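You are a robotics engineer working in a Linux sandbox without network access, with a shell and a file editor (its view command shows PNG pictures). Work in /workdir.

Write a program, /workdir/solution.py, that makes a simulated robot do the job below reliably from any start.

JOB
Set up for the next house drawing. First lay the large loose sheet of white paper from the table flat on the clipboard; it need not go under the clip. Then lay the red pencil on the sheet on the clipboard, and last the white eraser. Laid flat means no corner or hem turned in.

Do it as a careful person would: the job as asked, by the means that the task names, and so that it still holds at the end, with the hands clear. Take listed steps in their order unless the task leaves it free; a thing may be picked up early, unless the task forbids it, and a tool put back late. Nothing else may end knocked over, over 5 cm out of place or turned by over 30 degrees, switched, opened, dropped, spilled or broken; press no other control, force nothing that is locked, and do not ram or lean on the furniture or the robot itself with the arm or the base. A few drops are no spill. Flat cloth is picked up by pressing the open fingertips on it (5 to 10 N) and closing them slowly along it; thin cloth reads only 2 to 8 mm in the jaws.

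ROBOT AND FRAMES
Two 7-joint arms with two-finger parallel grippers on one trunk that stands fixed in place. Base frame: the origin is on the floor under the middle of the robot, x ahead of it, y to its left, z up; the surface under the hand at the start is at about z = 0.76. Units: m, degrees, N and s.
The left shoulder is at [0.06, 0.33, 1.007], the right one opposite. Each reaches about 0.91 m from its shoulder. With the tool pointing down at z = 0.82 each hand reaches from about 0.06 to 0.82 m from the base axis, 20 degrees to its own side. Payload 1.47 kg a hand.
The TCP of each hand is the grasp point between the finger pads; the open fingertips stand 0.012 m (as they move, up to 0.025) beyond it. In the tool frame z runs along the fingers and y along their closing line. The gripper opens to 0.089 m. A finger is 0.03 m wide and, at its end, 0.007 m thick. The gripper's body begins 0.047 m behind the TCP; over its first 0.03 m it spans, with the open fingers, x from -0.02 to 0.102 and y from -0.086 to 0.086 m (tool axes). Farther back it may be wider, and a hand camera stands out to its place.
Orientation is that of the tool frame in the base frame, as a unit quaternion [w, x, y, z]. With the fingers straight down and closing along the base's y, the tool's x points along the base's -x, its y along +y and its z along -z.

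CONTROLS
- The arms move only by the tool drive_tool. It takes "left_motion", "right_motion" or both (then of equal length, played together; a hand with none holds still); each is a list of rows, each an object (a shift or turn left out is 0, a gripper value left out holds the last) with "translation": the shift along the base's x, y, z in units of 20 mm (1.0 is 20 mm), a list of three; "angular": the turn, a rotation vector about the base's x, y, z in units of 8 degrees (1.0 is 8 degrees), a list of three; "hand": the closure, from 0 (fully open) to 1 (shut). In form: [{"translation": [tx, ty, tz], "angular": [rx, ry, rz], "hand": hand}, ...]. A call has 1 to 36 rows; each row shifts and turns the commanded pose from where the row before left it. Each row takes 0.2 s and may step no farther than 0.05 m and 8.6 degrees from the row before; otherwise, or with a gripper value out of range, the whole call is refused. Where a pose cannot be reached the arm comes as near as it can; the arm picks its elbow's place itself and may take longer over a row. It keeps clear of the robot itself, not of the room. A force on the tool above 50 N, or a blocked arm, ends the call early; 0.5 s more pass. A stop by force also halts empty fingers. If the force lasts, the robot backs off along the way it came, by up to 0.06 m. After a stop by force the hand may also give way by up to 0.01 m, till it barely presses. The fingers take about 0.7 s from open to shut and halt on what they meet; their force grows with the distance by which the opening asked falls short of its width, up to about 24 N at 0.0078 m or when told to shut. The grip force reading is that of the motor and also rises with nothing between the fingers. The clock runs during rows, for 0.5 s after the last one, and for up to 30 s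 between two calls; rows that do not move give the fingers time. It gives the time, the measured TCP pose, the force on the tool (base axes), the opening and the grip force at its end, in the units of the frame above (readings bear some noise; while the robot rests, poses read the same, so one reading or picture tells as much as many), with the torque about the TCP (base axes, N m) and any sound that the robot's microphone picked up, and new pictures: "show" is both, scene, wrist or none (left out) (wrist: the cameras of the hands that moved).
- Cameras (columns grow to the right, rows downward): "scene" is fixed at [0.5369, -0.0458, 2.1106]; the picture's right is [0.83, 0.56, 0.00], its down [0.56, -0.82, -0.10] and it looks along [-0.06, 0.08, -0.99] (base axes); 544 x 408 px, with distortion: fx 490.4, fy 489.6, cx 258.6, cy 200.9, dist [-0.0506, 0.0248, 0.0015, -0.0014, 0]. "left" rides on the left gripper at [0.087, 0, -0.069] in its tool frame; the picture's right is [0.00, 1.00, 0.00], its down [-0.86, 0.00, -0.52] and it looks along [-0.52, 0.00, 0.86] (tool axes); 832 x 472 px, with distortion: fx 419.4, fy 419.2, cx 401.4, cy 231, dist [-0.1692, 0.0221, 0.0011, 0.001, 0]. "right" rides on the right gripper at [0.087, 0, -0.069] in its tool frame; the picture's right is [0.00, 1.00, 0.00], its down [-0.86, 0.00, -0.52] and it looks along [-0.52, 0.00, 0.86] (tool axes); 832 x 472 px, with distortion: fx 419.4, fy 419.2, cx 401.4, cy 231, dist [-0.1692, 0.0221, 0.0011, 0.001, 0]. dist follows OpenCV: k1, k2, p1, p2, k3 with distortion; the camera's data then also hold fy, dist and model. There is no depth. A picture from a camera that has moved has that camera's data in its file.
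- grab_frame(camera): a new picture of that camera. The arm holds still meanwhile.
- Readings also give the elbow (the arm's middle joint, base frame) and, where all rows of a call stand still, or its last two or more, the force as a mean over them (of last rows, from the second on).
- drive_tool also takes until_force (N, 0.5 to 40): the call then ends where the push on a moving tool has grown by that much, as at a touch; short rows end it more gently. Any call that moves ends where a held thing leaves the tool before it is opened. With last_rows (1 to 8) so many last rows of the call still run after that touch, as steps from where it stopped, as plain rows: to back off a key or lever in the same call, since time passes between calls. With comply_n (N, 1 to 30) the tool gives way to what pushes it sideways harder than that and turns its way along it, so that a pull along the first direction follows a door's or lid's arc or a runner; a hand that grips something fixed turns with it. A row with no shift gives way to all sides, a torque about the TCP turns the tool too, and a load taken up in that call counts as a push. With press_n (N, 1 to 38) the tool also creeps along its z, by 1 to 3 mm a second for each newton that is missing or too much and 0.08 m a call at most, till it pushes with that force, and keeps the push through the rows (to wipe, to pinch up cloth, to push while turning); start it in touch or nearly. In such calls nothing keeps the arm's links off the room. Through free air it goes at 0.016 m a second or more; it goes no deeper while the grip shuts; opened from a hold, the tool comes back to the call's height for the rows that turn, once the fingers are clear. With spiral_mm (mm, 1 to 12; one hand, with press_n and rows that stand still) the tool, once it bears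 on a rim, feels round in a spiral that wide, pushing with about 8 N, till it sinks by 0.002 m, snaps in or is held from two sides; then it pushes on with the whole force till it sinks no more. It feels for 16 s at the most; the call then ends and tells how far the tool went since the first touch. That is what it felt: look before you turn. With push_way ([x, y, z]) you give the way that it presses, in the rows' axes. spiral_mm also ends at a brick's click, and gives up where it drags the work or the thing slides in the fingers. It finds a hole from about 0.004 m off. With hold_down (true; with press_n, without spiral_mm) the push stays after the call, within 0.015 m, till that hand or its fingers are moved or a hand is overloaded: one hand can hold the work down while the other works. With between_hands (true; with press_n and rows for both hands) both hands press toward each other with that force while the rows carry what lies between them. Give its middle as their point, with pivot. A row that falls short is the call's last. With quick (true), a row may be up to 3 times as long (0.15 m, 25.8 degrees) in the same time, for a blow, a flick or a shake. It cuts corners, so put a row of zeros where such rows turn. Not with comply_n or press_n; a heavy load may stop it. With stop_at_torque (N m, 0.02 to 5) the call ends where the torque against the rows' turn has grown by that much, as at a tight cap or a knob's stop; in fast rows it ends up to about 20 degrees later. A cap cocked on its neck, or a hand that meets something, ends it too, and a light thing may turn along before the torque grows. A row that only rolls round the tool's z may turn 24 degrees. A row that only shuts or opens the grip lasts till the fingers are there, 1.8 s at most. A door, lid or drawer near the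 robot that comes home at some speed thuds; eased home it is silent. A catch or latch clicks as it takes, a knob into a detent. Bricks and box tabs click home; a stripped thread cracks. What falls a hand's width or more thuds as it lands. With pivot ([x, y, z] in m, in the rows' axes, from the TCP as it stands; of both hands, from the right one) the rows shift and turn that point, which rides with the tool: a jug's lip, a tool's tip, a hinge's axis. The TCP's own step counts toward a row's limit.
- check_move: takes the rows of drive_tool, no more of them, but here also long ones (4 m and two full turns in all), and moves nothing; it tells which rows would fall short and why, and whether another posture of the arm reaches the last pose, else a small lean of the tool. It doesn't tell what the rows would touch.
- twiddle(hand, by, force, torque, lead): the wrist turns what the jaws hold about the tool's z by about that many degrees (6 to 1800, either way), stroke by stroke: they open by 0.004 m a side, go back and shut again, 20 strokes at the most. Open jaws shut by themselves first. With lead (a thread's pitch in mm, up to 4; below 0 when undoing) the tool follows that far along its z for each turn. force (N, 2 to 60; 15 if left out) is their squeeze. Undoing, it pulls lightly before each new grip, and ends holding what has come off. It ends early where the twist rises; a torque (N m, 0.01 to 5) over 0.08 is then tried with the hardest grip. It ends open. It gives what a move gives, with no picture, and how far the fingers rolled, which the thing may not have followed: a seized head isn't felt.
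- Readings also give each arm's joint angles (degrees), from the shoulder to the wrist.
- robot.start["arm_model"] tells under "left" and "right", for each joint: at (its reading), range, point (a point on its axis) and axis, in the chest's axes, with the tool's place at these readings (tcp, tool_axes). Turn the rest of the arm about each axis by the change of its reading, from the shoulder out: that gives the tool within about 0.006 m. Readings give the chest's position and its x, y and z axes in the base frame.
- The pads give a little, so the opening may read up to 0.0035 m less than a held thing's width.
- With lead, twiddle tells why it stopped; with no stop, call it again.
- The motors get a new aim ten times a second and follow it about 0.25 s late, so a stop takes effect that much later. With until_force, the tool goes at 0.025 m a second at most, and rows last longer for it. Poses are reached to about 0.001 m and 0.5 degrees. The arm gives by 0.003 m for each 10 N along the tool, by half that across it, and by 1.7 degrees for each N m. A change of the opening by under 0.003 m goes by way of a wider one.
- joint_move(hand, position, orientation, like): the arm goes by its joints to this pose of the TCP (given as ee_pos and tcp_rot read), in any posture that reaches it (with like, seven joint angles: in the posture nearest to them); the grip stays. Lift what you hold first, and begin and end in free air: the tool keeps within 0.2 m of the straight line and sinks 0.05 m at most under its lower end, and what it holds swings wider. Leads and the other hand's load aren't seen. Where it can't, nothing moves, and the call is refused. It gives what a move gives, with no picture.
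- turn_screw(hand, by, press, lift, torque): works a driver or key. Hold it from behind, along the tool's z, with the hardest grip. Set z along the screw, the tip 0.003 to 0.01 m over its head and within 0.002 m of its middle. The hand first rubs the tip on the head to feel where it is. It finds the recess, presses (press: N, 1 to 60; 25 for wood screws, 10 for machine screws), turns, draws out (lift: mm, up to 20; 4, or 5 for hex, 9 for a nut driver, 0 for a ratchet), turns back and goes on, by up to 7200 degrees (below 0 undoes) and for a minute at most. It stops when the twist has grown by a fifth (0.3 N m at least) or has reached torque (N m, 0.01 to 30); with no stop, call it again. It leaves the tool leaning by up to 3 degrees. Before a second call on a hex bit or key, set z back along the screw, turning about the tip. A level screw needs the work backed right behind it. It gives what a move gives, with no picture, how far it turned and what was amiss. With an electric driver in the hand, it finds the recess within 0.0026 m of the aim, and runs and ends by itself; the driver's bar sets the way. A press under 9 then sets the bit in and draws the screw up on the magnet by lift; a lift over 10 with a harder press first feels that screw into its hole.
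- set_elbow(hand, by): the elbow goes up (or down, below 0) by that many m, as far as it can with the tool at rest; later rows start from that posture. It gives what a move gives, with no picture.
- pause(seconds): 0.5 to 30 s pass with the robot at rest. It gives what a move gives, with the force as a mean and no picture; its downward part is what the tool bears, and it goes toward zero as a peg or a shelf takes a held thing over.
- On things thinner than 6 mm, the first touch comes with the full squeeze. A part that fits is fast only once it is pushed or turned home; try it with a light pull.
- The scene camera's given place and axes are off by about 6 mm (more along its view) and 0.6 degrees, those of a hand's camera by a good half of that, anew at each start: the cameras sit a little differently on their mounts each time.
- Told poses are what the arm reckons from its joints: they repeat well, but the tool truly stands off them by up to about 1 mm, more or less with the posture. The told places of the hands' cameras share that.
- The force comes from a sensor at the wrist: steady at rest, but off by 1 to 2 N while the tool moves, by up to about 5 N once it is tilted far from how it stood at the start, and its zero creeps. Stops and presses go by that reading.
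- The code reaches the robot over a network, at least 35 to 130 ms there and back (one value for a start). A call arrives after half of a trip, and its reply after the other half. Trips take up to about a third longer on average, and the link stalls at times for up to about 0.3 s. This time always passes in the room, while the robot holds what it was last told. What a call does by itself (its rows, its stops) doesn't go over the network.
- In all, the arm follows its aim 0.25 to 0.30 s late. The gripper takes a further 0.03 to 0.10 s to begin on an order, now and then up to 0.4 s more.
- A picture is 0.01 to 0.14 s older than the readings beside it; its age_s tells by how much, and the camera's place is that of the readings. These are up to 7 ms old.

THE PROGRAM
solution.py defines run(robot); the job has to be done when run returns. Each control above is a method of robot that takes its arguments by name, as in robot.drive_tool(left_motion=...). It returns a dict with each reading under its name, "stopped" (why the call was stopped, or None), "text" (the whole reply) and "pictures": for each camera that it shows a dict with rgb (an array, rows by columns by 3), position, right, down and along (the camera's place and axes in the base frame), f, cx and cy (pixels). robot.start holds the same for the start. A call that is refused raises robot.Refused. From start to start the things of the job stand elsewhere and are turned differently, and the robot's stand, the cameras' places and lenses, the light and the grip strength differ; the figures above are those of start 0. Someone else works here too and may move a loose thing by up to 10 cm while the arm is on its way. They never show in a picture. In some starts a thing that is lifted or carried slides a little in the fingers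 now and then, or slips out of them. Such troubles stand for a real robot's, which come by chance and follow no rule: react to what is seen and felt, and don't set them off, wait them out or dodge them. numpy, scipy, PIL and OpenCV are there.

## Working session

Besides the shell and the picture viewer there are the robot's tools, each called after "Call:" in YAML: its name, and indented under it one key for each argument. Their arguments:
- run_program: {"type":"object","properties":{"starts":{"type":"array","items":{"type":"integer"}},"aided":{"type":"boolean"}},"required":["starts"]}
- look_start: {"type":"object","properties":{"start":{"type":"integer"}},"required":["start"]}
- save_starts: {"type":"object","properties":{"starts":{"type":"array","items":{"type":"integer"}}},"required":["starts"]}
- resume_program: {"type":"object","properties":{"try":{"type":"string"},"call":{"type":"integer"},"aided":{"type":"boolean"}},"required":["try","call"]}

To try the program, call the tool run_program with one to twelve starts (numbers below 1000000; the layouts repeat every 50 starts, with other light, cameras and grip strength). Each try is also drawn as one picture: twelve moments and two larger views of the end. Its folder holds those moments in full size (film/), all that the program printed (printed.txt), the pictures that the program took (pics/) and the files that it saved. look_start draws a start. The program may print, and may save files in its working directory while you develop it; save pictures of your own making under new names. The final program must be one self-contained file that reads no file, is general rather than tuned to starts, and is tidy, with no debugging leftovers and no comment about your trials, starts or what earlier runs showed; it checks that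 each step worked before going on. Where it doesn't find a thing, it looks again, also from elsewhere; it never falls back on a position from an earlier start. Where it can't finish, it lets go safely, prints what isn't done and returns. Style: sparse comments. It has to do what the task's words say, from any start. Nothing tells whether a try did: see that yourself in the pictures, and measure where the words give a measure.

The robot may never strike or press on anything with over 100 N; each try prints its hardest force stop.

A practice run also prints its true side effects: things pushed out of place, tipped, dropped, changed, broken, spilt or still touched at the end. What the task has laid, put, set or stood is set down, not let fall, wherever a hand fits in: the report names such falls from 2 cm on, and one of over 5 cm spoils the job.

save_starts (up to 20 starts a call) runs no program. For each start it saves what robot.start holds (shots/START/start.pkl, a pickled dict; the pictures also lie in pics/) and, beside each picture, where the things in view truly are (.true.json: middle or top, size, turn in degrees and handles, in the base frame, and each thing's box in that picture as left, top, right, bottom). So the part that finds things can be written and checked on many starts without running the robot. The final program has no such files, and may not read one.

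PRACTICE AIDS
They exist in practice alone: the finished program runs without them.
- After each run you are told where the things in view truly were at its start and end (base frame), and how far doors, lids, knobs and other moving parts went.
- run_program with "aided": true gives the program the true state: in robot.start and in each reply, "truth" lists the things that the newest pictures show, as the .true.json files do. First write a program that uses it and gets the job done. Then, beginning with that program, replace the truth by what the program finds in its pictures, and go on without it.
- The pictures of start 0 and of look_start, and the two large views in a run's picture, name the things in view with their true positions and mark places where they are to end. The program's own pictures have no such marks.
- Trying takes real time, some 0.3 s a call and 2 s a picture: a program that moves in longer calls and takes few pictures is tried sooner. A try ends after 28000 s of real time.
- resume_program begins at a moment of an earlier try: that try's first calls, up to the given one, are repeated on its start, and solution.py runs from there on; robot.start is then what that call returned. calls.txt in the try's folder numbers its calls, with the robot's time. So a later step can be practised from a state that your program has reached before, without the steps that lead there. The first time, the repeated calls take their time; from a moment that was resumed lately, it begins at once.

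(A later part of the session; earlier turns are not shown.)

```bash
cd /workdir; ls; wc -l p_*.py; cat lg.sh; cat build.sh; cat p_head.py
```

```text
__pycache__
aided.py
build.sh
ds.py
ev.py
fp.py
lay.py
lg.sh
lib.py
main.py
old_motion.py
p_head.py
p_motion.py
p_vision.py
pics
pp.py
pv.py
runs
sheet.py
shots
show.py
solution.py
st.py
st2.py
start0
v
   95 p_head.py
  544 p_motion.py
  261 p_vision.py
  900 total
# usage: lg.sh run from to
sed -n "$2,$3p" runs/$1/log.txt | grep -v grab_frame | grep -v 'look/look' | sed 's/lay_sheet\///; s/carry_sheet\/take_sheet/take/; s/press_on_sheet/press/; s/STOP stopped in row/STOP/; s/the force on the tool changed.*/force/; s/scrap paper sheet/sheet/; s/lay_item\///; s/ hand)//' | cut -c1-${4:-135}
cd /workdir; cat p_head.py p_vision.py p_motion.py > main.py
case $1 in
 truth) cp aided.py solution.py;;
 spy) sed 's/^USE_TRUTH=True/USE_TRUTH=False/' aided.py > solution.py;;
 final) cp main.py solution.py;;
esac
python3 -c "import main"
"""Lay the sheet flat on the clipboard, then the red pencil and the eraser on it.

Pinching would crease the paper, so the right hand only bows it into a low arch,
and the left hand slips a finger under the arch and carries the sheet by its edge.
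"""
from dataclasses import dataclass, replace
from functools import cached_property

import cv2
import numpy as np
from scipy.ndimage import map_coordinates, maximum_filter, uniform_filter
from scipy.spatial.transform import Rotation

DESK_Z = 0.76
SHEET_SIZE = (0.297, 0.210)
BOARD_SIZE = (0.348, 0.232)
BOARD_THICKNESS = 0.003
CLIP_SIZE, CLIP_HEIGHT, CLIP_FROM_MIDDLE = (0.05, 0.11), 0.009, 0.131
PENCIL_SIZE = (0.122, 0.008)
ERASER_SIZE = (0.042, 0.020)
POT_RADIUS, POT_HEIGHT = 0.041, 0.10
LAMP_RADIUS = 0.07

LEFT_SHOULDER = np.array([0.06, 0.33])
POSTURE = [50, -20, -20, 120, -8, 80, -150]
FULL_GAP = 0.089
FINGER_THICKNESS = 0.007
TIP_OPEN, TIP_NARROW = 0.013, 0.0255  # fingertips beyond the TCP
CAMERA_IN_TOOL = np.array([0.087, 0.0, -0.069])
CAMERA_PITCH = 31.0


class Unfinished(Exception):
    """A step of the job cannot be done."""


# ---------------------------------------------------------------- geometry

def heading(angle):
    return np.array([np.cos(np.radians(angle)), np.sin(np.radians(angle))])


def wrap(angle, period):
    return (angle + period / 2) % period - period / 2


def at_height(point, height):
    return np.array([point[0], point[1], DESK_Z + height])


@dataclass
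class Shape:
    """A rectangle on the desk, grown all round by a radius."""
    centre: np.ndarray
    angle: float = 0.0
    size: tuple = (0.0, 0.0)
    radius: float = 0.0
    score: float = 0.0

    @property
    def axes(self):
        return np.array([heading(self.angle), heading(self.angle + 90)])

    def world(self, points):
        return self.centre + np.asarray(points) @ self.axes

    def local(self, points):
        return (np.asarray(points) - self.centre) @ self.axes.T

    def distance(self, points):
        beyond = np.abs(self.local(points)) - np.array(self.size) / 2
        outside = np.linalg.norm(np.maximum(beyond, 0), axis=-1)
        return outside + np.minimum(beyond.max(axis=-1), 0) - self.radius

    def corners(self):
        return self.world(np.array([[1, 1], [-1, 1], [-1, -1], [1, -1]]) * self.size / 2)

    def outline(self):
        if self.radius:
            return self.centre + self.radius * heading(np.arange(0, 360, 10)).T
        ends = self.corners()
        return np.vstack([np.linspace(a, b, 20) for a, b in zip(ends, np.roll(ends, 1, 0))])

    def clearance(self, others):
        return min((min(self.distance(other.outline()).min(), other.distance(self.centre))
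                    for other in others), default=1.0)

    def toward(self, goal, share):
        return replace(self, centre=self.centre + share * (goal.centre - self.centre),
                       angle=self.angle + share * (goal.angle - self.angle))


WORK_AREA = Shape(np.array([0.5, 0.0]), 0.0, (0.76, 1.4))
```

```bash
cd /workdir; cat p_motion.py
```

```text
# ---------------------------------------------------------------- arms

def tool_rotation(yaw, lean=(0.0, 0.0, 0.0)):
    """Fingers down, turned by yaw, then leant by a level rotation vector (degrees)."""
    return (Rotation.from_rotvec(lean, degrees=True)
            * Rotation.from_euler("z", yaw, degrees=True) * Rotation.from_quat([0, 1, 0, 0]))


class Arm:
    def __init__(self, robot, side):
        self.robot, self.side, self.state = robot, side, robot.start
        self.sign = 1 if side == "left" else -1

    @property
    def position(self):
        return np.array(self.state[self.side + "_ee_pos"], float)

    @property
    def rotation(self):
        return Rotation.from_quat(np.roll(self.state[self.side + "_tcp_rot"], -1))

    @property
    def gap(self):
        return self.state[self.side + "_finger_gap"]

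    @property
    def height(self):
        return self.position[2] - DESK_Z

    def attitude(self):
        """Yaw and lean, with the yaw counted the way that this wrist is free to turn."""
        _, _, z, w = (self.rotation * tool_rotation(0).inv()).as_quat()
        middle = 90 * self.sign
        yaw = middle + wrap(2 * np.degrees(np.arctan2(z, w)) - middle, 360)
        return yaw, (self.rotation * tool_rotation(yaw).inv()).as_rotvec(degrees=True)

    def line(self, position, yaw=None, lean=None, step=0.04, turn=7.5, count=1):
        start, (yaw0, lean0) = self.position, self.attitude()
        shift = np.asarray(position) - start
        roll = 0.0 if yaw is None else yaw - yaw0
        tip = np.zeros(3) if lean is None else np.asarray(lean) - lean0
        count = int(np.ceil(max(count, np.linalg.norm(shift) / step,
                                np.hypot(roll, np.linalg.norm(tip)) / turn)))
        return [(start + s * shift, tool_rotation(yaw0 + s * roll, lean0 + s * tip))
                for s in np.arange(1, count + 1) / count]

    def rows(self, poses):
        before = [(self.position, self.rotation)] + poses
        return [{"translation": ((p - p0) / 0.02).tolist(),
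                 "angular": ((r * r0.inv()).as_rotvec(degrees=True) / 8).tolist()}
                for (p0, r0), (p, r) in zip(before, poses)]

    def follow(self, poses, gap=None, **options):
        """Run through the poses, easing the fingers to gap. False if it was stopped."""
        rows = self.rows(poses)
        if gap is not None:
            for row, width in zip(rows, np.linspace(self.gap, gap, len(rows) + 1)[1:]):
                row["hand"] = float(np.clip(1 - width / FULL_GAP, 0, 1))
        for first in range(0, len(rows), 36):
            motion = {self.side + "_motion": rows[first:first + 36]}
            self.state = self.robot.drive_tool(**motion, **options)
            if self.state["stopped"]:
                return False
        return True

    def move(self, position, yaw=None, lean=None, gap=None, step=0.04, count=1, **options):
        return self.follow(self.line(position, yaw, lean, step, count=count), gap, **options)

    def rise(self, height, step=0.03):
        return self.height >= height - 0.005 or self.move(at_height(self.position, height), step=step)

    def reach(self, position, yaw, lean=(0.0, 0.0, 0.0), gap=None, step=0.04):
        """Move through free air and tell whether the tool got there."""
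        for _ in range(2):
            if not self.move(position, yaw, lean, gap, step):
                return False
            twist = (self.rotation * tool_rotation(yaw, lean).inv()).magnitude()
            if np.linalg.norm(self.position - position) < 0.002 and twist < 0.03:
                return True
        return False

    def can_reach(self, poses):
        """Whether the arm could run through these (position, yaw, lean) one after another."""
        path = self.line(*poses[0], step=0.1, turn=30)
        path += [(position, tool_rotation(yaw, lean)) for position, yaw, lean in poses[1:]]
        reply = self.robot.check_move(**{self.side + "_motion": self.rows(path)})
        return "fall short" not in reply["text"]

    def touch(self, depth, force=2.5):
        """Go down by this much at most and tell whether something was felt."""
        return not self.move(self.position - [0, 0, depth], step=0.004, until_force=force)

    def glide(self, shift, turn=0.0):
        """Slide and turn the fingertips, keeping them pressed down."""
        poses = self.line(self.position + np.append(shift, 0), self.attitude()[0] + turn,
                          step=0.01, turn=6, count=3)
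        return self.follow(poses, press_n=4)

    def press(self, point, yaw, force=4, **options):
        """Set the open fingertips on a flat thing."""
        self.rise(0.15)
        return (self.reach(at_height(point, 0.15), yaw, gap=FULL_GAP)
                and self.reach(at_height(point, 0.07), yaw)
                and not self.touch(0.04, 8) and self.touch(0.025)
                and self.move(self.position, count=2, press_n=force, **options))

    def view(self):
        return View(self.robot.grab_frame(camera=self.side)["pictures"][self.side])

    def look(self, spot, height=0.44):
        """A view of a spot from above, from a place well clear of the desk's things."""
        eye = at_height([np.clip(spot[0] - 0.08, 0.22, 0.40),
                         np.clip(spot[1], *((0.0, 0.28) if self.sign > 0 else (-0.46, -0.24)))],
                        height)
        ahead = np.degrees(np.arctan2(spot[0] - eye[0], height)) + 3
        lean = (0.0, np.clip(CAMERA_PITCH - ahead, -10, 25), 0.0)
        rotation = tool_rotation(0, lean)
        place = eye - rotation.apply(CAMERA_IN_TOOL)
        twist = (self.rotation * rotation.inv()).magnitude()
        if np.linalg.norm(place - self.position) > 0.03 or twist > 0.1 or self.gap < FULL_GAP - 0.005:
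            self.rise(0.15)
            self.move(place, 0, lean, FULL_GAP)
        if self.state[self.side + "_joint angles"][6] > 0:  # wound the way that hampers the wrist
            self.state = self.robot.joint_move(hand=self.side, position=place.tolist(), like=POSTURE,
                                               orientation=np.roll(rotation.as_quat(), 1).tolist())
            self.move(self.position, gap=FULL_GAP, count=4)
        return self.view()


# ---------------------------------------------------------------- the job

THINGS = ("sheet", "clipboard", "pencil", "eraser", "pot", "lamp")
SURVEY = [(0.60, -0.46), (0.48, -0.32), (0.30, 0.28), (0.60, 0.26), (0.46, 0.03)]

ARCH_GAP, ARCH_FROM_EDGE = 0.072, 0.15
SCOOP_TILT, SCOOP_GAP, SCOOP_DEPTH, SCOOP_RISE = 50.0, 0.045, 0.017, 0.008
DRAG_HEIGHT, RELEASE_HEIGHT = 0.045, 0.014
ITEM_GAP = {"pencil": 0.034, "eraser": 0.046}
HELD_GAP = {"pencil": (0.004, 0.011), "eraser": (0.008, 0.024)}
CARRY_HEIGHT = 0.022


def clip_of(board):
    return Shape(board.world([-CLIP_FROM_MIDDLE, 0]), board.angle, CLIP_SIZE)


def sheet_goal(board, sheet):
    """The sheet squarely on the board, its foot just inside the end away from the clip.

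    A sheet that already lies in front of the clip stays there, as it would not slide over it."""
    along = (BOARD_SIZE[0] - SHEET_SIZE[0]) / 2 - 0.002
    before_clip = (SHEET_SIZE[0] + CLIP_SIZE[0]) / 2 - CLIP_FROM_MIDDLE
    offset = board.local(sheet.centre)
    if before_clip - 0.003 < offset[0] < before_clip + 0.03 and abs(offset[1]) < 0.04:
        along = before_clip + 0.002
    return replace(sheet, centre=board.world([along, 0]),
                   angle=sheet.angle + wrap(board.angle - sheet.angle, 180))


def misfit(shape, other):
    """Shift and turn between two places of a thing."""
    return np.linalg.norm(shape.centre - other.centre), abs(wrap(shape.angle - other.angle, 180))


def scoop_pose(edge, outward, depth, height, gap):
    """The tilted hand with its lower fingertip depth under an edge and height over the desk."""
    yaw = outward - 90
    lean = np.append(-SCOOP_TILT * heading(yaw), 0)
    rotation = tool_rotation(yaw, lean)
    pad = rotation.apply([0, gap / 2, TIP_NARROW])
    lowest = rotation.apply([0, gap / 2 + FINGER_THICKNESS, TIP_NARROW])
    return at_height(edge - depth * heading(outward) - pad[:2], height - lowest[2]), yaw, lean


@dataclass
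class Grasp:
    """Where the fingertips meet on the desk, and how the hand stands over them."""
    point: np.ndarray
    yaw: float
    lean: np.ndarray

    def pose(self, height):
        tips = tool_rotation(self.yaw, self.lean).apply([0, 0, TIP_NARROW])
        return at_height(self.point, height) - tips, self.yaw, self.lean

    def outline(self):
        """What the hand and its camera cover up to the pot's height."""
        middle = self.pose(0)[0][:2]
        middle = middle + 2.5 * (middle - self.point)
        return [Shape(middle, self.yaw, (0.05, 0.14)),
                Shape(middle - 0.055 * heading(self.yaw), self.yaw, (0.11, 0.05))]

    def wrist(self):
        return Shape(self.point - tool_rotation(self.yaw, self.lean).apply([0, 0, 0.28])[:2], radius=0.065)

    def moved(self, point, yaw):
        turn = Rotation.from_euler("z", yaw - self.yaw, degrees=True)
        return Grasp(point, yaw, turn.apply(self.lean))


class Job:
    def __init__(self, robot):
        self.left, self.right = Arm(robot, "left"), Arm(robot, "right")
        self.seen = {}
        self.carried = set()
        self.clutter = np.empty((0, 2))
        self.sheet_home = None

    # ------------------------------------------------------------ looking

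    def look(self, spot, height=0.44):
        return (self.right if spot[1] < -0.15 else self.left).look(spot, height)

    def find(self, view, name):
        shape = getattr(view, name)
        if not shape and name == "eraser" and name in self.carried:
            shape = view.eraser_on(view.sheet or self.seen["sheet"])
        if shape and name == "clipboard" and shape.score < 0.5 and name in self.seen:
            before = self.seen[name].angle
            shape = replace(shape, angle=before + wrap(shape.angle - before, 180))
        return shape

    def survey(self):
        views = [self.look(spot, 0.47) for spot in SURVEY]
        for name in THINGS:
            found = [(shape.score - 0.3 * np.linalg.norm(shape.centre - view.middle), shape)
                     for view in views if (shape := getattr(view, name))]
            if found:
                self.seen[name] = max(found, key=lambda entry: entry[0])[1]
        self.clutter = np.vstack([view.clutter for view in views[:2]])
        for shape in self.known(*THINGS):
            self.clutter = self.clutter[shape.distance(self.clutter) > 0.012]

    def locate(self, name):
        """Look for a thing where it was last seen, then all over the desk."""
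        places = [((x, y), 0.45) for x in (0.42, 0.58, 0.28)
                  for y in ((-0.32, 0.0, 0.28) if name == "sheet" else (0.28, 0.0, -0.32))]
        if name in self.seen:
            last = self.seen[name].centre
            places = [(last, 0.44), (last + [-0.08, -0.1], 0.36)] + places
        for spot, height in places:
            shape = self.find(self.look(spot, height), name)
            if shape and np.linalg.norm(shape.centre - spot) > 0.06:
                shape = self.find(self.look(shape.centre), name) or shape
            if shape:
                self.seen[name] = shape
                return shape
        raise Unfinished(f"the {name} was not found")

    def known(self, *names):
        return [self.seen[name] for name in names if name in self.seen]

    def sheet_is_at(self, place):
        """Whether the left hand's camera sees the sheet there, past the right hand."""
        view = self.left.look([place.centre[0], max(place.centre[1] + 0.3, 0)])
        shape, seen, _ = view.fit_edges(place, 0.002, 0.07, slack=0.016)
        shift, turn = misfit(shape, place)
        return min(seen[::2].max(), seen[1::2].max()) > 0.2 and shift < 0.016 and turn < 5

    # ------------------------------------------------------------ the sheet

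    def plan_turn(self, sheet, goal):
        """A pivot near the sheet's first place and a turn about it that sweeps nothing away."""
        board = self.seen["clipboard"].outline()
        things = np.vstack([self.clutter, board]
                           + [shape.outline() for shape in self.known("pencil", "eraser", "pot")])
        steps = np.arange(-0.1, 0.101, 0.01)
        shifts = np.stack(np.meshgrid(steps, steps), -1).reshape(-1, 1, 2)
        turn = goal.angle - sheet.angle
        plans = []
        for angle in (turn, turn - np.copysign(180, turn)):
            if abs(angle) < 115:
                sweep = [Shape(self.sheet_home, sheet.angle + part, SHEET_SIZE)
                         for part in np.linspace(0, angle, 20)]
                room = np.min([place.distance(things - shifts).min(1) for place in sweep], 0)
                margin = sweep[-1].distance(board - shifts).min(1)
                cost = (np.linalg.norm(shifts[:, 0], axis=1) + 1e-4 * abs(angle)
                        + 5 * np.maximum(0.015 - room, 0) + 3 * np.maximum(0.035 - margin, 0))
                plans.append((cost.min(), self.sheet_home + shifts[cost.argmin(), 0], angle))
        return min(plans, key=lambda plan: plan[0])[1:]

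    def ready_sheet(self, sheet, goal, trust):
        """Slide the sheet clear of the clipboard and turn it square to it."""
        left, right, board = self.left, self.right, self.seen["clipboard"]
        pivot, turn = self.plan_turn(sheet, goal)
        if "sheet" not in self.carried and board.clearance([sheet]) < 0.004:
            # The sheet's end may lie under the clipboard, which must not come along.
            left.press(board.centre + [0, 0.05], 90 if abs(board.axes[0, 1]) > 0.7 else 20,
                       force=3, hold_down=True)
        slid = right.press(sheet.centre, min(0.0, -turn)) and right.glide(pivot - sheet.centre)
        left.rise(0.15)
        if slid:
            self.seen["sheet"] = sheet = replace(sheet, centre=pivot)
            slid = self.sheet_is_at(sheet) or trust
        slid = slid and right.glide(np.zeros(2), turn)
        right.rise(0.15)
        return slid

    def nudge_sheet(self, sheet, goal):
        turn = goal.angle - sheet.angle
        if self.left.press(sheet.centre, 25):
            self.left.glide(goal.centre - sheet.centre, turn)
            self.seen["sheet"] = goal
        self.left.rise(0.15)

    def choose_hold(self, sheet, goal):
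        """The point on the sheet's left edge to take it by, and that edge's outward angle."""
        quarter = round((110 - sheet.angle) / 90)
        across, along = SHEET_SIZE if quarter % 2 == 0 else SHEET_SIZE[::-1]
        outward = 90 * quarter

        def cost(hold):
            hands = [Shape(place.world(hold + 0.09 * heading(outward) + 0.03 * heading(outward + 90)),
                           place.angle + outward, (0.20, 0.15))
                     for place in (sheet, sheet.toward(goal, 0.7), goal)]
            finger = Shape(sheet.world(hold + 0.02 * heading(outward)),
                           sheet.angle + outward, (0.06, 0.03))
            room = min(hand.clearance(self.known("pot", "lamp")) for hand in hands)
            return (0.1 * abs(hold @ heading(outward + 90)) + max(0.025 - room, 0)
                    + max(0.01 - finger.clearance(self.known("pencil", "eraser")), 0))

        limit = along / 2 - 0.06
        holds = [across / 2 * heading(outward) + offset * heading(outward + 90)
                 for offset in np.linspace(-limit, limit, 11)]
        return min(holds, key=cost), outward

    def take_sheet(self, sheet, edge, outward, trust):
        """Bow the sheet with the right hand and take its raised edge with the left."""
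        left, right, board = self.left, self.right, self.seen["clipboard"]
        way = heading(outward)
        if not (right.press(edge - ARCH_FROM_EDGE * way, outward - 180)
                and (self.sheet_is_at(sheet) or trust)):
            return False
        finger = Shape(edge, outward, (0.04, 0.03))
        low = 0.002 + (CLIP_HEIGHT if clip_of(board).clearance([finger]) < 0.004
                       else BOARD_THICKNESS if board.clearance([finger]) < 0.004 else 0)

        def pose(depth, height, gap=SCOOP_GAP):
            return scoop_pose(edge, outward, depth, height, gap)

        right.move(right.position, gap=ARCH_GAP, count=6, press_n=4, hold_down=True)
        under = (left.move(*pose(-0.03, 0.12), gap=SCOOP_GAP)
                 and left.reach(*pose(-0.012, low + 0.004), step=0.02)
                 and left.reach(*pose(0, low), step=0.006)
                 and left.reach(*pose(SCOOP_DEPTH, low), step=0.004))
        right.move(right.position, gap=FULL_GAP, count=6, press_n=4, hold_down=True)
        if under:
            left.move(*pose(SCOOP_DEPTH, low + SCOOP_RISE, 0), gap=0, count=8)
        right.move(at_height(right.position[:2] - 0.03 * way, 0.2))
        return under and left.gap > 0.0005

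    def carry_sheet(self, sheet, goal, trust):
        left = self.left
        hold, outward = self.choose_hold(sheet, goal)

        def pose(place, height):
            return scoop_pose(place.world(hold), place.angle + outward, SCOOP_DEPTH, height, 0)

        held = self.take_sheet(sheet, sheet.world(hold), sheet.angle + outward, trust)
        place = sheet
        if held:
            self.carried.add("sheet")
            self.right.move(at_height([0.38, min(self.right.position[1], -0.32)], 0.3), 0)
            start, end = sheet.world(hold), goal.world(hold)
            distance = max(np.linalg.norm(end - start), 0.04)
            # It comes down over the last stretch, so that its tail is never pushed back.
            arrived = (left.move(*pose(sheet, DRAG_HEIGHT), step=0.015)
                       and left.move(*pose(sheet.toward(goal, 1 - 0.04 / distance), DRAG_HEIGHT), step=0.02)
                       and left.move(*pose(goal, RELEASE_HEIGHT), step=0.012))
            gone = np.linalg.norm((left.position - pose(sheet, 0)[0])[:2])
            place = goal if arrived else sheet.toward(goal, min(gone / distance, 1))
            if not arrived and left.gap > 0.0005:
                left.move(*pose(place, RELEASE_HEIGHT), step=0.012)
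        self.seen["sheet"] = place
        if left.height < 0.1:
            opening = left.rotation.apply([0, (left.gap - 0.02) / 2, 0])
            left.move(left.position + opening, gap=0.02, count=4)
            left.move(left.position + np.append(0.03 * heading(place.angle + outward), 0.004), step=0.008)
        left.rise(0.16)
        self.right.rise(0.2)
        return held

    def lay_sheet(self):
        nudges, failures, readied = 0, 0, False
        for _ in range(12):
            board, sheet = self.locate("clipboard"), self.locate("sheet")
            if self.sheet_home is None:
                self.sheet_home = sheet.centre
            goal = sheet_goal(board, sheet)
            shift, turn = misfit(sheet, goal)
            if shift < (0.007, 0.01, 0.022)[min(nudges, 2)] and turn < 2 + 2 * nudges:
                return
            clear = "sheet" in self.carried or board.clearance([sheet]) > (0.004 if readied else 0.026)
            if shift < 0.045 and turn < 15 and nudges < 4:
                self.nudge_sheet(sheet, goal)
                nudges += 1
            elif turn > 22 or not clear:
                readied = self.ready_sheet(sheet, goal, failures > 1)
                failures = 0 if readied else failures + 1
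            else:
                failures = 0 if self.carry_sheet(sheet, goal, failures > 1) else failures + 1
                nudges = 0
        raise Unfinished("the sheet does not lie square on the clipboard")

    # ------------------------------------------------------------ pencil and eraser

    def choose_grasp(self, name, item):
        """The grasp in reach that keeps the hand clearest of what stands and lies around."""
        tall, lamps = self.known("pot", "lamp"), self.known("lamp")
        low = [shape for shape in self.known("clipboard", "pencil", "eraser")
               if shape is not self.seen[name] and shape.distance(item.centre) > 0]
        tilts = [(LEFT_SHOULDER, tilt) for tilt in (0, 7, 14, 20)] + [(lamp.centre, 14) for lamp in lamps]
        options = []
        for offset in (0, -0.015, 0.015, -0.03, 0.03) if name == "pencil" else (0,):
            point = item.world([offset, 0])
            fingers = Shape(point, item.angle, (0.03, ITEM_GAP[name] + 2 * FINGER_THICKNESS))
            for yaw in wrap(item.angle - 70, 180) + np.array([-110, 70, 250]):
                for origin, tilt in tilts if -70 < yaw < 215 else ():
                    away = (point - origin) / np.linalg.norm(point - origin)
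                    grasp = Grasp(point, yaw, tilt * np.array([-away[1], away[0], 0]))
                    room = min([part.clearance(tall) for part in grasp.outline()]
                               + [grasp.wrist().clearance(lamps) + 0.015])
                    cost = (0.2 * abs(offset) + 1e-4 * abs(yaw - 70) + 1e-3 * tilt
                            + 2 * max(0.02 - room, 0) + max(0.003 - fingers.clearance(low), 0))
                    options.append((cost, grasp))
        for _, grasp in sorted(options, key=lambda option: option[0]):
            if self.left.can_reach([grasp.pose(0.115), grasp.pose(0)]):
                return grasp
        raise Unfinished(f"the {name} is out of reach")

    def pick(self, name, trust):
        """Take a thing off the desk; gives the grasp, or None."""
        arm, item = self.left, self.seen[name]
        grasp = self.choose_grasp(name, item)
        arm.reach(*grasp.pose(0.115), gap=FULL_GAP)
        close = self.find(arm.view(), name)
        if close:
            self.seen[name] = close
            shift, turn = misfit(item, close)
            if shift > 0.02 or turn > 12:
                return None
            grasp = grasp.moved(close.world(item.local(grasp.point)) if abs(close.angle - item.angle) < 90
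                                else close.world(-item.local(grasp.point)),
                                grasp.yaw + wrap(close.angle - grasp.yaw, 180))
        elif not trust:
            return None
        gap, (narrow, wide) = ITEM_GAP[name], HELD_GAP[name]
        lengthwise, crosswise, _ = np.abs(tool_rotation(grasp.yaw, grasp.lean).as_matrix()[2])
        floor = grasp.pose(0.015 * lengthwise + (gap / 2 + FINGER_THICKNESS) * crosswise)[0][2]
        if (arm.move(*grasp.pose(0.095), gap=gap, count=3) and arm.reach(*grasp.pose(0.06))
                and not arm.touch(arm.position[2] - floor - 0.016, 8)
                and arm.touch(0.026) and arm.position[2] < floor + 0.005):
            arm.move(arm.position + [0, 0, 0.0015])
            arm.move(arm.position - [0, 0, crosswise * (gap - wide) / 2], gap=0, count=2)
            if narrow < arm.gap < wide:
                return grasp
            arm.move(arm.position + [0, 0, crosswise * gap / 2], gap=max(gap, arm.gap + 0.01), count=3)
        arm.rise(0.14)
        return None

    def item_spot(self, name):
        """Where on the sheet a thing goes, and the hand's yaw there."""
        sheet = self.seen["sheet"]
        yaw = wrap(sheet.angle - 55, 90) + 55
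        others = self.known("eraser" if name == "pencil" else "pencil")
        side = -1 if name == "pencil" else 1
        spots = Shape(sheet.centre, yaw).world([[0, 0.035 * side], [0, -0.035 * side], [0.05, 0.05],
                                                [-0.05, -0.05], [0.05, -0.05], [-0.05, 0.05]])
        return max(spots, key=lambda spot: min(Shape(spot, yaw, (0.05, 0.055)).clearance(others), 0.02)), yaw

    def carry_item(self, name, grasp):
        """Carry the held thing low over the desk, round the pot, and set it down."""
        arm = self.left
        spot, yaw = self.item_spot(name)
        offset = Shape(grasp.point, grasp.yaw).local(self.seen[name].centre)
        route = [grasp, grasp.moved(Shape(spot, yaw).world(-offset), yaw)]
        for pot in self.known("pot"):
            path = [grasp.moved(grasp.point + share * (route[-1].point - grasp.point),
                                grasp.yaw + share * (yaw - grasp.yaw)) for share in np.linspace(0, 1, 12)]
            room = [min(part.clearance([pot]) for part in step.outline()) for step in path]
            if min(room) < min(0.025, room[0] - 0.003):
                front = min(pot.centre[0] - POT_RADIUS - 0.14, grasp.point[0])
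                route[1:1] = [grasp.moved(np.array([front, grasp.point[1]]), grasp.yaw),
                              grasp.moved(np.array([front, spot[1]]), yaw)]
        held = arm.gap
        self.carried.add(name)
        for step in route:
            if not arm.move(*step.pose(CARRY_HEIGHT), step=0.025) or arm.gap < held / 2:
                break
        if arm.gap > held / 2:
            arm.touch(CARRY_HEIGHT + 0.006)
            arm.move(arm.position + [0, 0, 0.0007])
            arm.move(arm.position, gap=held + 0.016, count=5)
        self.seen[name] = replace(self.seen[name], centre=arm.position[:2])
        arm.move(at_height(arm.position, 0.08), step=0.015)
        arm.rise(0.15)

    def lies_on_sheet(self, name):
        return self.seen["sheet"].distance(self.locate(name).corners()).max() < -0.008

    def lay_item(self, name):
        failures = 0
        for _ in range(8):
            if self.lies_on_sheet(name):
                return
            grasp = self.pick(name, failures > 0)
            failures = 0 if grasp else failures + 1
            if grasp:
                self.carry_item(name, grasp)
                last = self.seen[name]
                self.locate("sheet")
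                self.seen[name] = last
        raise Unfinished(f"the {name} does not lie on the sheet")

    # ------------------------------------------------------------ all of it

    def run(self):
        self.survey()
        self.lay_sheet()
        for _ in range(3):
            self.lay_item("pencil")
            self.lay_item("eraser")
            board, sheet = self.locate("clipboard"), self.locate("sheet")
            if misfit(sheet, sheet_goal(board, sheet))[0] > 0.035:
                raise Unfinished("the sheet has moved off its place on the clipboard")
            if self.lies_on_sheet("pencil"):
                return
        raise Unfinished("the pencil does not stay on the sheet")

    def let_go(self):
        for arm in (self.left, self.right):
            if arm.height < 0.1 and arm.gap < 0.03:
                arm.touch(max(arm.height - TIP_NARROW, 0) + 0.003)
                arm.move(arm.position, gap=arm.gap + 0.02, count=5)
            arm.rise(0.2)


def run(robot):
    job = Job(robot)
    try:
        job.run()
    except (Unfinished, robot.Refused) as trouble:
        print("Not done:", trouble)
        job.let_go()
```

```bash
cd /workdir; cat p_vision.py
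```

```text
# ---------------------------------------------------------------- seeing

def best(shapes):
    return max(filter(None, shapes), key=lambda shape: shape.score, default=None)


def patch(first, last, half_width):
    """Points 1 mm apart over a stretch of a shape's long axis."""
    return np.stack(np.meshgrid(np.arange(first, last, 0.001),
                                np.arange(-half_width, half_width + 1e-4, 0.001)), -1)


def box(image, rows, columns):
    return cv2.blur(image, (max(round(columns), 1) | 1, max(round(rows), 1) | 1),
                    borderType=cv2.BORDER_CONSTANT)


def edge_support(top, size, span, contrast):
    """For a pale rectangle at each cell: the share of its edge that falls off outward."""
    total = 0
    for axis in (0, 1):
        rise = np.roll(top, -span, axis) - np.roll(top, span, axis)
        rise = np.nan_to_num(np.clip(rise / contrast, -1, 1))
        lines = box(rise, 1, size[1]) if axis == 0 else box(rise, size[0], 1)
        half = round(size[axis] / 2)
        total += size[1 - axis] * (np.roll(lines, half, axis) - np.roll(lines, -half, axis))
    return total / (2 * sum(size))


def spread(top, size):
    """The standard deviation of what can be seen in a rectangle at each cell."""
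    seen = np.maximum(box(np.isfinite(top).astype(np.float32), *size), 1e-3)
    mean, square = (box(np.nan_to_num(top) ** power, *size) / seen for power in (1, 2))
    return np.sqrt(np.abs(square - mean ** 2))


class View:
    """A picture from a hand with open fingers, and the things that it shows on the desk."""

    def __init__(self, picture):
        self.camera = picture
        self.eye = np.array(picture["position"], float)
        along = np.array(picture["along"], float)
        self.range = (self.eye[2] - DESK_Z) / -along[2]
        self.middle = (self.eye + self.range * along)[:2]
        smooth = cv2.GaussianBlur(picture["rgb"].astype(np.float32), (0, 0), 0.7)
        self.red, self.green, self.blue = np.log(smooth + 20).transpose(2, 0, 1)

    def read(self, image, points, height):
        """The image's values at points over the desk, NaN where they cannot be seen."""
        camera = self.camera
        rays = np.insert(points, 2, DESK_Z + height, axis=-1) - self.eye
        depth = np.maximum(rays @ camera["along"], 1e-6)
        x, y = rays @ camera["right"] / depth, rays @ camera["down"] / depth
        k1, k2, p1, p2, k3 = camera["dist"]
        r = x * x + y * y
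        scale = 1 + r * (k1 + r * (k2 + r * k3))
        column = (x * scale + 2 * p1 * x * y + p2 * (r + 2 * x * x)) * camera["f"] + camera["cx"]
        row = (y * scale + p1 * (r + 2 * y * y) + 2 * p2 * x * y) * camera["fy"] + camera["cy"]
        fingers = (y > 0.13) & (np.abs(x) > 0.32) & (np.abs(x) < 0.46 + 0.8 * y)
        values = map_coordinates(image, [row, column], order=1, cval=np.nan)
        return np.where(fingers | (r > 2.4), np.nan, values).astype(np.float32)

    def grid(self, step):
        ticks = step * np.arange(-round(1.15 * self.range / step), round(1.15 * self.range / step) + 1)
        return self.middle + np.stack(np.meshgrid(ticks, ticks, indexing="ij"), -1)

    def scan(self, image, height, step, turn, rate, size, wanted=None):
        """The best place at each angle, best first; rate scores a map with the length downward."""
        points = self.grid(step)
        top = self.read(image, points, height)
        top[WORK_AREA.distance(points) > 0] = np.nan
        if wanted:
            top[~wanted(points)] = np.nan
        half = len(top) // 2
        found = []
        for angle in np.arange(0, 180, turn):
            matrix = cv2.getRotationMatrix2D((half, half), -float(angle), 1)
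            score = rate(cv2.warpAffine(top, matrix, top.shape, borderValue=np.nan))
            cell = np.array(np.unravel_index(score.argmax(), score.shape))
            centre = Shape(self.middle, angle).world(step * (cell - half))
            found.append(Shape(centre, float(angle), size, score=float(score.max())))
        return sorted(found, key=lambda shape: -shape.score)

    def fit_edges(self, shape, height, contrast, cover=None, slack=0.008):
        """Settle a pale rectangle on its edges.

        Gives it with the shares of each side that were seen as an edge, and that were hidden."""
        size = np.array(shape.size)
        normals = np.array([[1, 0], [0, 1], [-1, 0], [0, -1]], float)[:, None]
        rim = (normals / 2 + np.linspace(-0.44, 0.44, 28)[:, None] * normals[..., ::-1]) * size
        normals = np.broadcast_to(normals, rim.shape)
        lever = rim[..., 0] * normals[..., 1] - rim[..., 1] * normals[..., 0]
        terms = np.dstack([normals, lever, rim * normals])
        zoom = np.ones(2)
        for reach in np.minimum((slack, 0.005, 0.004), size[1] / 4):
            offsets = np.arange(-reach, reach + 0.001, 0.0004)
            points = shape.world(zoom * rim[:, :, None] + offsets[:, None] * normals[:, :, None])
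            profile = self.read(self.blue, points, height)
            if cover:
                inside = cover.distance(points) < 0.0015
                profile = np.where(inside, profile[..., [len(offsets) // 2 - 4]], profile)
                profile[inside[..., len(offsets) // 2 - 4]] = np.nan
            hidden = maximum_filter(np.isnan(profile).any(-1), (1, 3))
            profile = uniform_filter(np.nan_to_num(profile), (1, 3, 3))
            fallen = profile < np.maximum.accumulate(profile, -1) - contrast
            first = offsets[fallen.argmax(-1)]
            slope = np.where(offsets < first[..., None] + 0.002, np.gradient(profile, axis=-1), 0)
            edge = offsets[slope.argmin(-1)]
            level = profile.max(-1)
            weight = seen = fallen[..., -1] & ~hidden & (level > np.median(level) - 0.6)
            for _ in range(6):
                design = np.vstack([(terms * weight[..., None]).reshape(-1, 5),
                                    np.diag([0.1, 0.1, 0.01, *(0.3 * size)])])
                target = np.append(edge * weight, [0, 0, 0, *(0.3 * size * (1 - zoom))])
                change = np.linalg.lstsq(design, target, rcond=None)[0]
                miss = np.abs(edge - terms @ change)
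                weight = seen / np.hypot(1, miss / 0.0007)
            shape = replace(shape, centre=shape.world(change[:2]),
                            angle=shape.angle + np.degrees(change[2]))
            zoom += change[3:]
        seen = (seen & (miss < 0.002)).mean(1) * np.all(size * abs(zoom - 1) < 0.009 + 0.01 * size)
        hidden = hidden.mean(1)
        return replace(shape, score=seen.sum() / (4 - 0.6 * hidden.sum())), seen, hidden

    def rectangles(self, size, height, cover=None):
        cells = np.array(size) / 0.0025

        def rate(top):
            return edge_support(top, cells, 1, 0.15) - 0.7 * spread(top, cells - 3)

        bare = cover and (lambda points: cover.distance(points) > 0.001)
        return [self.fit_edges(shape, height, 0.07, cover)
                for shape in self.scan(self.blue, height, 0.0025, 1.5, rate, size, bare)[:4]]

    @cached_property
    def sheet(self):
        return best(shape for shape, seen, _ in self.rectangles(SHEET_SIZE, 0.002)
                    if shape.score > 0.58 and np.sort(seen)[1] > 0.4)

    @cached_property
    def clipboard(self):
        """Its angle points from the clip to the free end."""
        board = best(shape for shape, seen, hidden
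                     in self.rectangles(BOARD_SIZE, BOARD_THICKNESS, self.sheet)
                     if min(seen[::2].max(), seen[1::2].max()) > 0.5
                     and np.sort(seen + hidden)[1] > 0.7 and shape.score > 0.55)
        if not board:
            return None
        detail = []
        for end in (-1, 1):
            points = board.world(end * patch(0.104, 0.158, 0.05))
            top = self.read(self.blue, points, 0.006)
            if self.sheet:
                top[self.sheet.distance(points) < 0.004] = np.nan
            detail.append(np.mean(np.hypot(*np.gradient(top)) > 0.05))
        if max(detail) < 0.03 + 2 * min(detail):
            return replace(board, score=board.score / 2)
        return replace(board, angle=board.angle + 180 * np.argmax(detail))

    @cached_property
    def pencil(self):
        crimson = self.red - self.green - np.abs(self.blue - self.green - 0.1)

        def rate(top):
            strip = box(np.nan_to_num(top), 5, 1)
            beside = np.maximum(np.roll(strip, 4, 1), np.roll(strip, -4, 1))
            ridge = np.clip((strip - np.maximum(beside, 0.15)) / 0.35, 0, 1)
            beyond = box(ridge, 15, 3)
            return box(ridge, 47, 1) - np.maximum(np.roll(beyond, 38, 0), np.roll(beyond, -38, 0))

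        shape = self.scan(crimson, 0.005, 0.002, 4, rate, PENCIL_SIZE)[0]
        if shape.score < 0.6:
            return None
        points = patch(-0.075, 0.075, 0.008)
        values = self.read(crimson, shape.world(points), 0.005)
        weights = np.nan_to_num(np.clip(values - 0.3, 0, 0.15)).ravel()
        points = points.reshape(-1, 2)
        (long, both), (_, wide) = np.cov(points.T, aweights=weights + 1e-9)
        return replace(shape, centre=shape.world(np.average(points, 0, weights + 1e-9)),
                       angle=shape.angle + np.degrees(np.arctan2(2 * both, long - wide)) / 2)

    @cached_property
    def eraser(self):
        colours = np.array([self.red, self.green, self.blue])
        tint = np.ptp(colours, axis=0)
        white = colours.min(0) - tint
        bright = np.percentile(white, 95)
        cells = np.array(ERASER_SIZE) / 0.0016

        def rate(top):
            return edge_support(top, cells, 3, 0.3) - spread(top, cells - 4)

        def off_lamp(points):
            around = self.read(self.green - self.red, points, 0.03)
            return box((around > 0.2).astype(np.float32), 45, 45) < 0.15

        found = []
        for shape in self.scan(np.maximum(white, bright - 0.9), 0.011, 0.0016, 7.5, rate,
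                               ERASER_SIZE, off_lamp)[:4]:
            shape = self.fit_edges(shape, 0.011, 0.1)[0]
            face = shape.world(patch(-0.016, 0.016, 0.005))
            level, hue = (np.median(self.read(image, face, 0.011)) for image in (white, tint))
            around = self.read(white, replace(shape, size=(0.066, 0.044)).outline(), 0)
            if (shape.score > 0.84 and hue < 0.16 and level > bright - 0.4
                    and np.mean(around < level - 0.3) > 0.75):
                found.append(shape)
        return best(found)

    def eraser_on(self, sheet):
        """White on white, it shows only by its shaded sides and its shadow."""
        cells = np.array(ERASER_SIZE) / 0.001 - 2

        def rate(top):
            darkest = cv2.erode(np.nan_to_num(top, nan=9), np.ones((3, 3)))
            top = np.where(np.isnan(top), np.nan, darkest)
            return (edge_support(top, cells, 2, 0.08) + edge_support(top, cells, 3, 0.4)) / 2

        def paper(points):
            bare = self.pencil.distance(points) > 0.012 if self.pencil else True
            return bare & (sheet.distance(points) < -0.012)

        grey = (self.red + self.green + self.blue) / 3
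        shape = self.scan(grey, 0.015, 0.001, 7.5, rate, ERASER_SIZE, paper)[0]
        return shape if shape.score > 0.4 else None

    @cached_property
    def clutter(self):
        """Points of the green and blue things about the sheet."""
        if not self.sheet:
            return np.empty((0, 2))
        points = self.grid(0.002)
        cool = self.read(np.maximum(self.green - self.red, self.blue - self.red - 0.22), points, 0.004)
        beside = self.sheet.distance(points)
        mask = (cool > np.nanmedian(cool[beside < 0]) + 0.04) & (beside > 0.004) & (beside < 0.25)
        mask = cv2.morphologyEx(mask.astype(np.uint8), cv2.MORPH_OPEN, np.ones((2, 2)))
        return np.unique(np.round(points[mask > 0] / 0.005), axis=0) * 0.005

    def disc(self, mask, radius, heights):
        """A round thing that fills the mask's blob at all these heights."""
        mask = cv2.morphologyEx(mask.astype(np.uint8), cv2.MORPH_OPEN, np.ones((3, 3)))
        blobs, _ = cv2.findContours(mask, cv2.RETR_EXTERNAL, cv2.CHAIN_APPROX_SIMPLE)
        points = self.grid(0.004)
        found = []
        for blob in sorted(blobs, key=cv2.contourArea)[-4:]:
            hull = cv2.fillConvexPoly(np.zeros(mask.shape, np.float32), cv2.convexHull(blob), 1)
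            inside = points[np.all([self.read(hull, points, height) > 0.5 for height in heights], 0)]
            if len(inside):
                shape = Shape(inside.mean(0), radius=radius)
                common = np.sum(shape.distance(inside) < 0)
                shape.score = common / (len(inside) + np.pi * (radius / 0.004) ** 2 - common)
                found.append(shape)
        return best(shape for shape in found if shape.score > 0.55 and WORK_AREA.distance(shape.centre) < 0)

    @cached_property
    def pot(self):
        return self.disc((self.green - self.blue > 0.45) & (self.red - self.green < 0.6), POT_RADIUS, (0, POT_HEIGHT))

    @cached_property
    def lamp(self):
        return self.disc((self.green - self.red > 0.2) & (self.blue - self.green < 0.3), LAMP_RADIUS, (0.015,))
```

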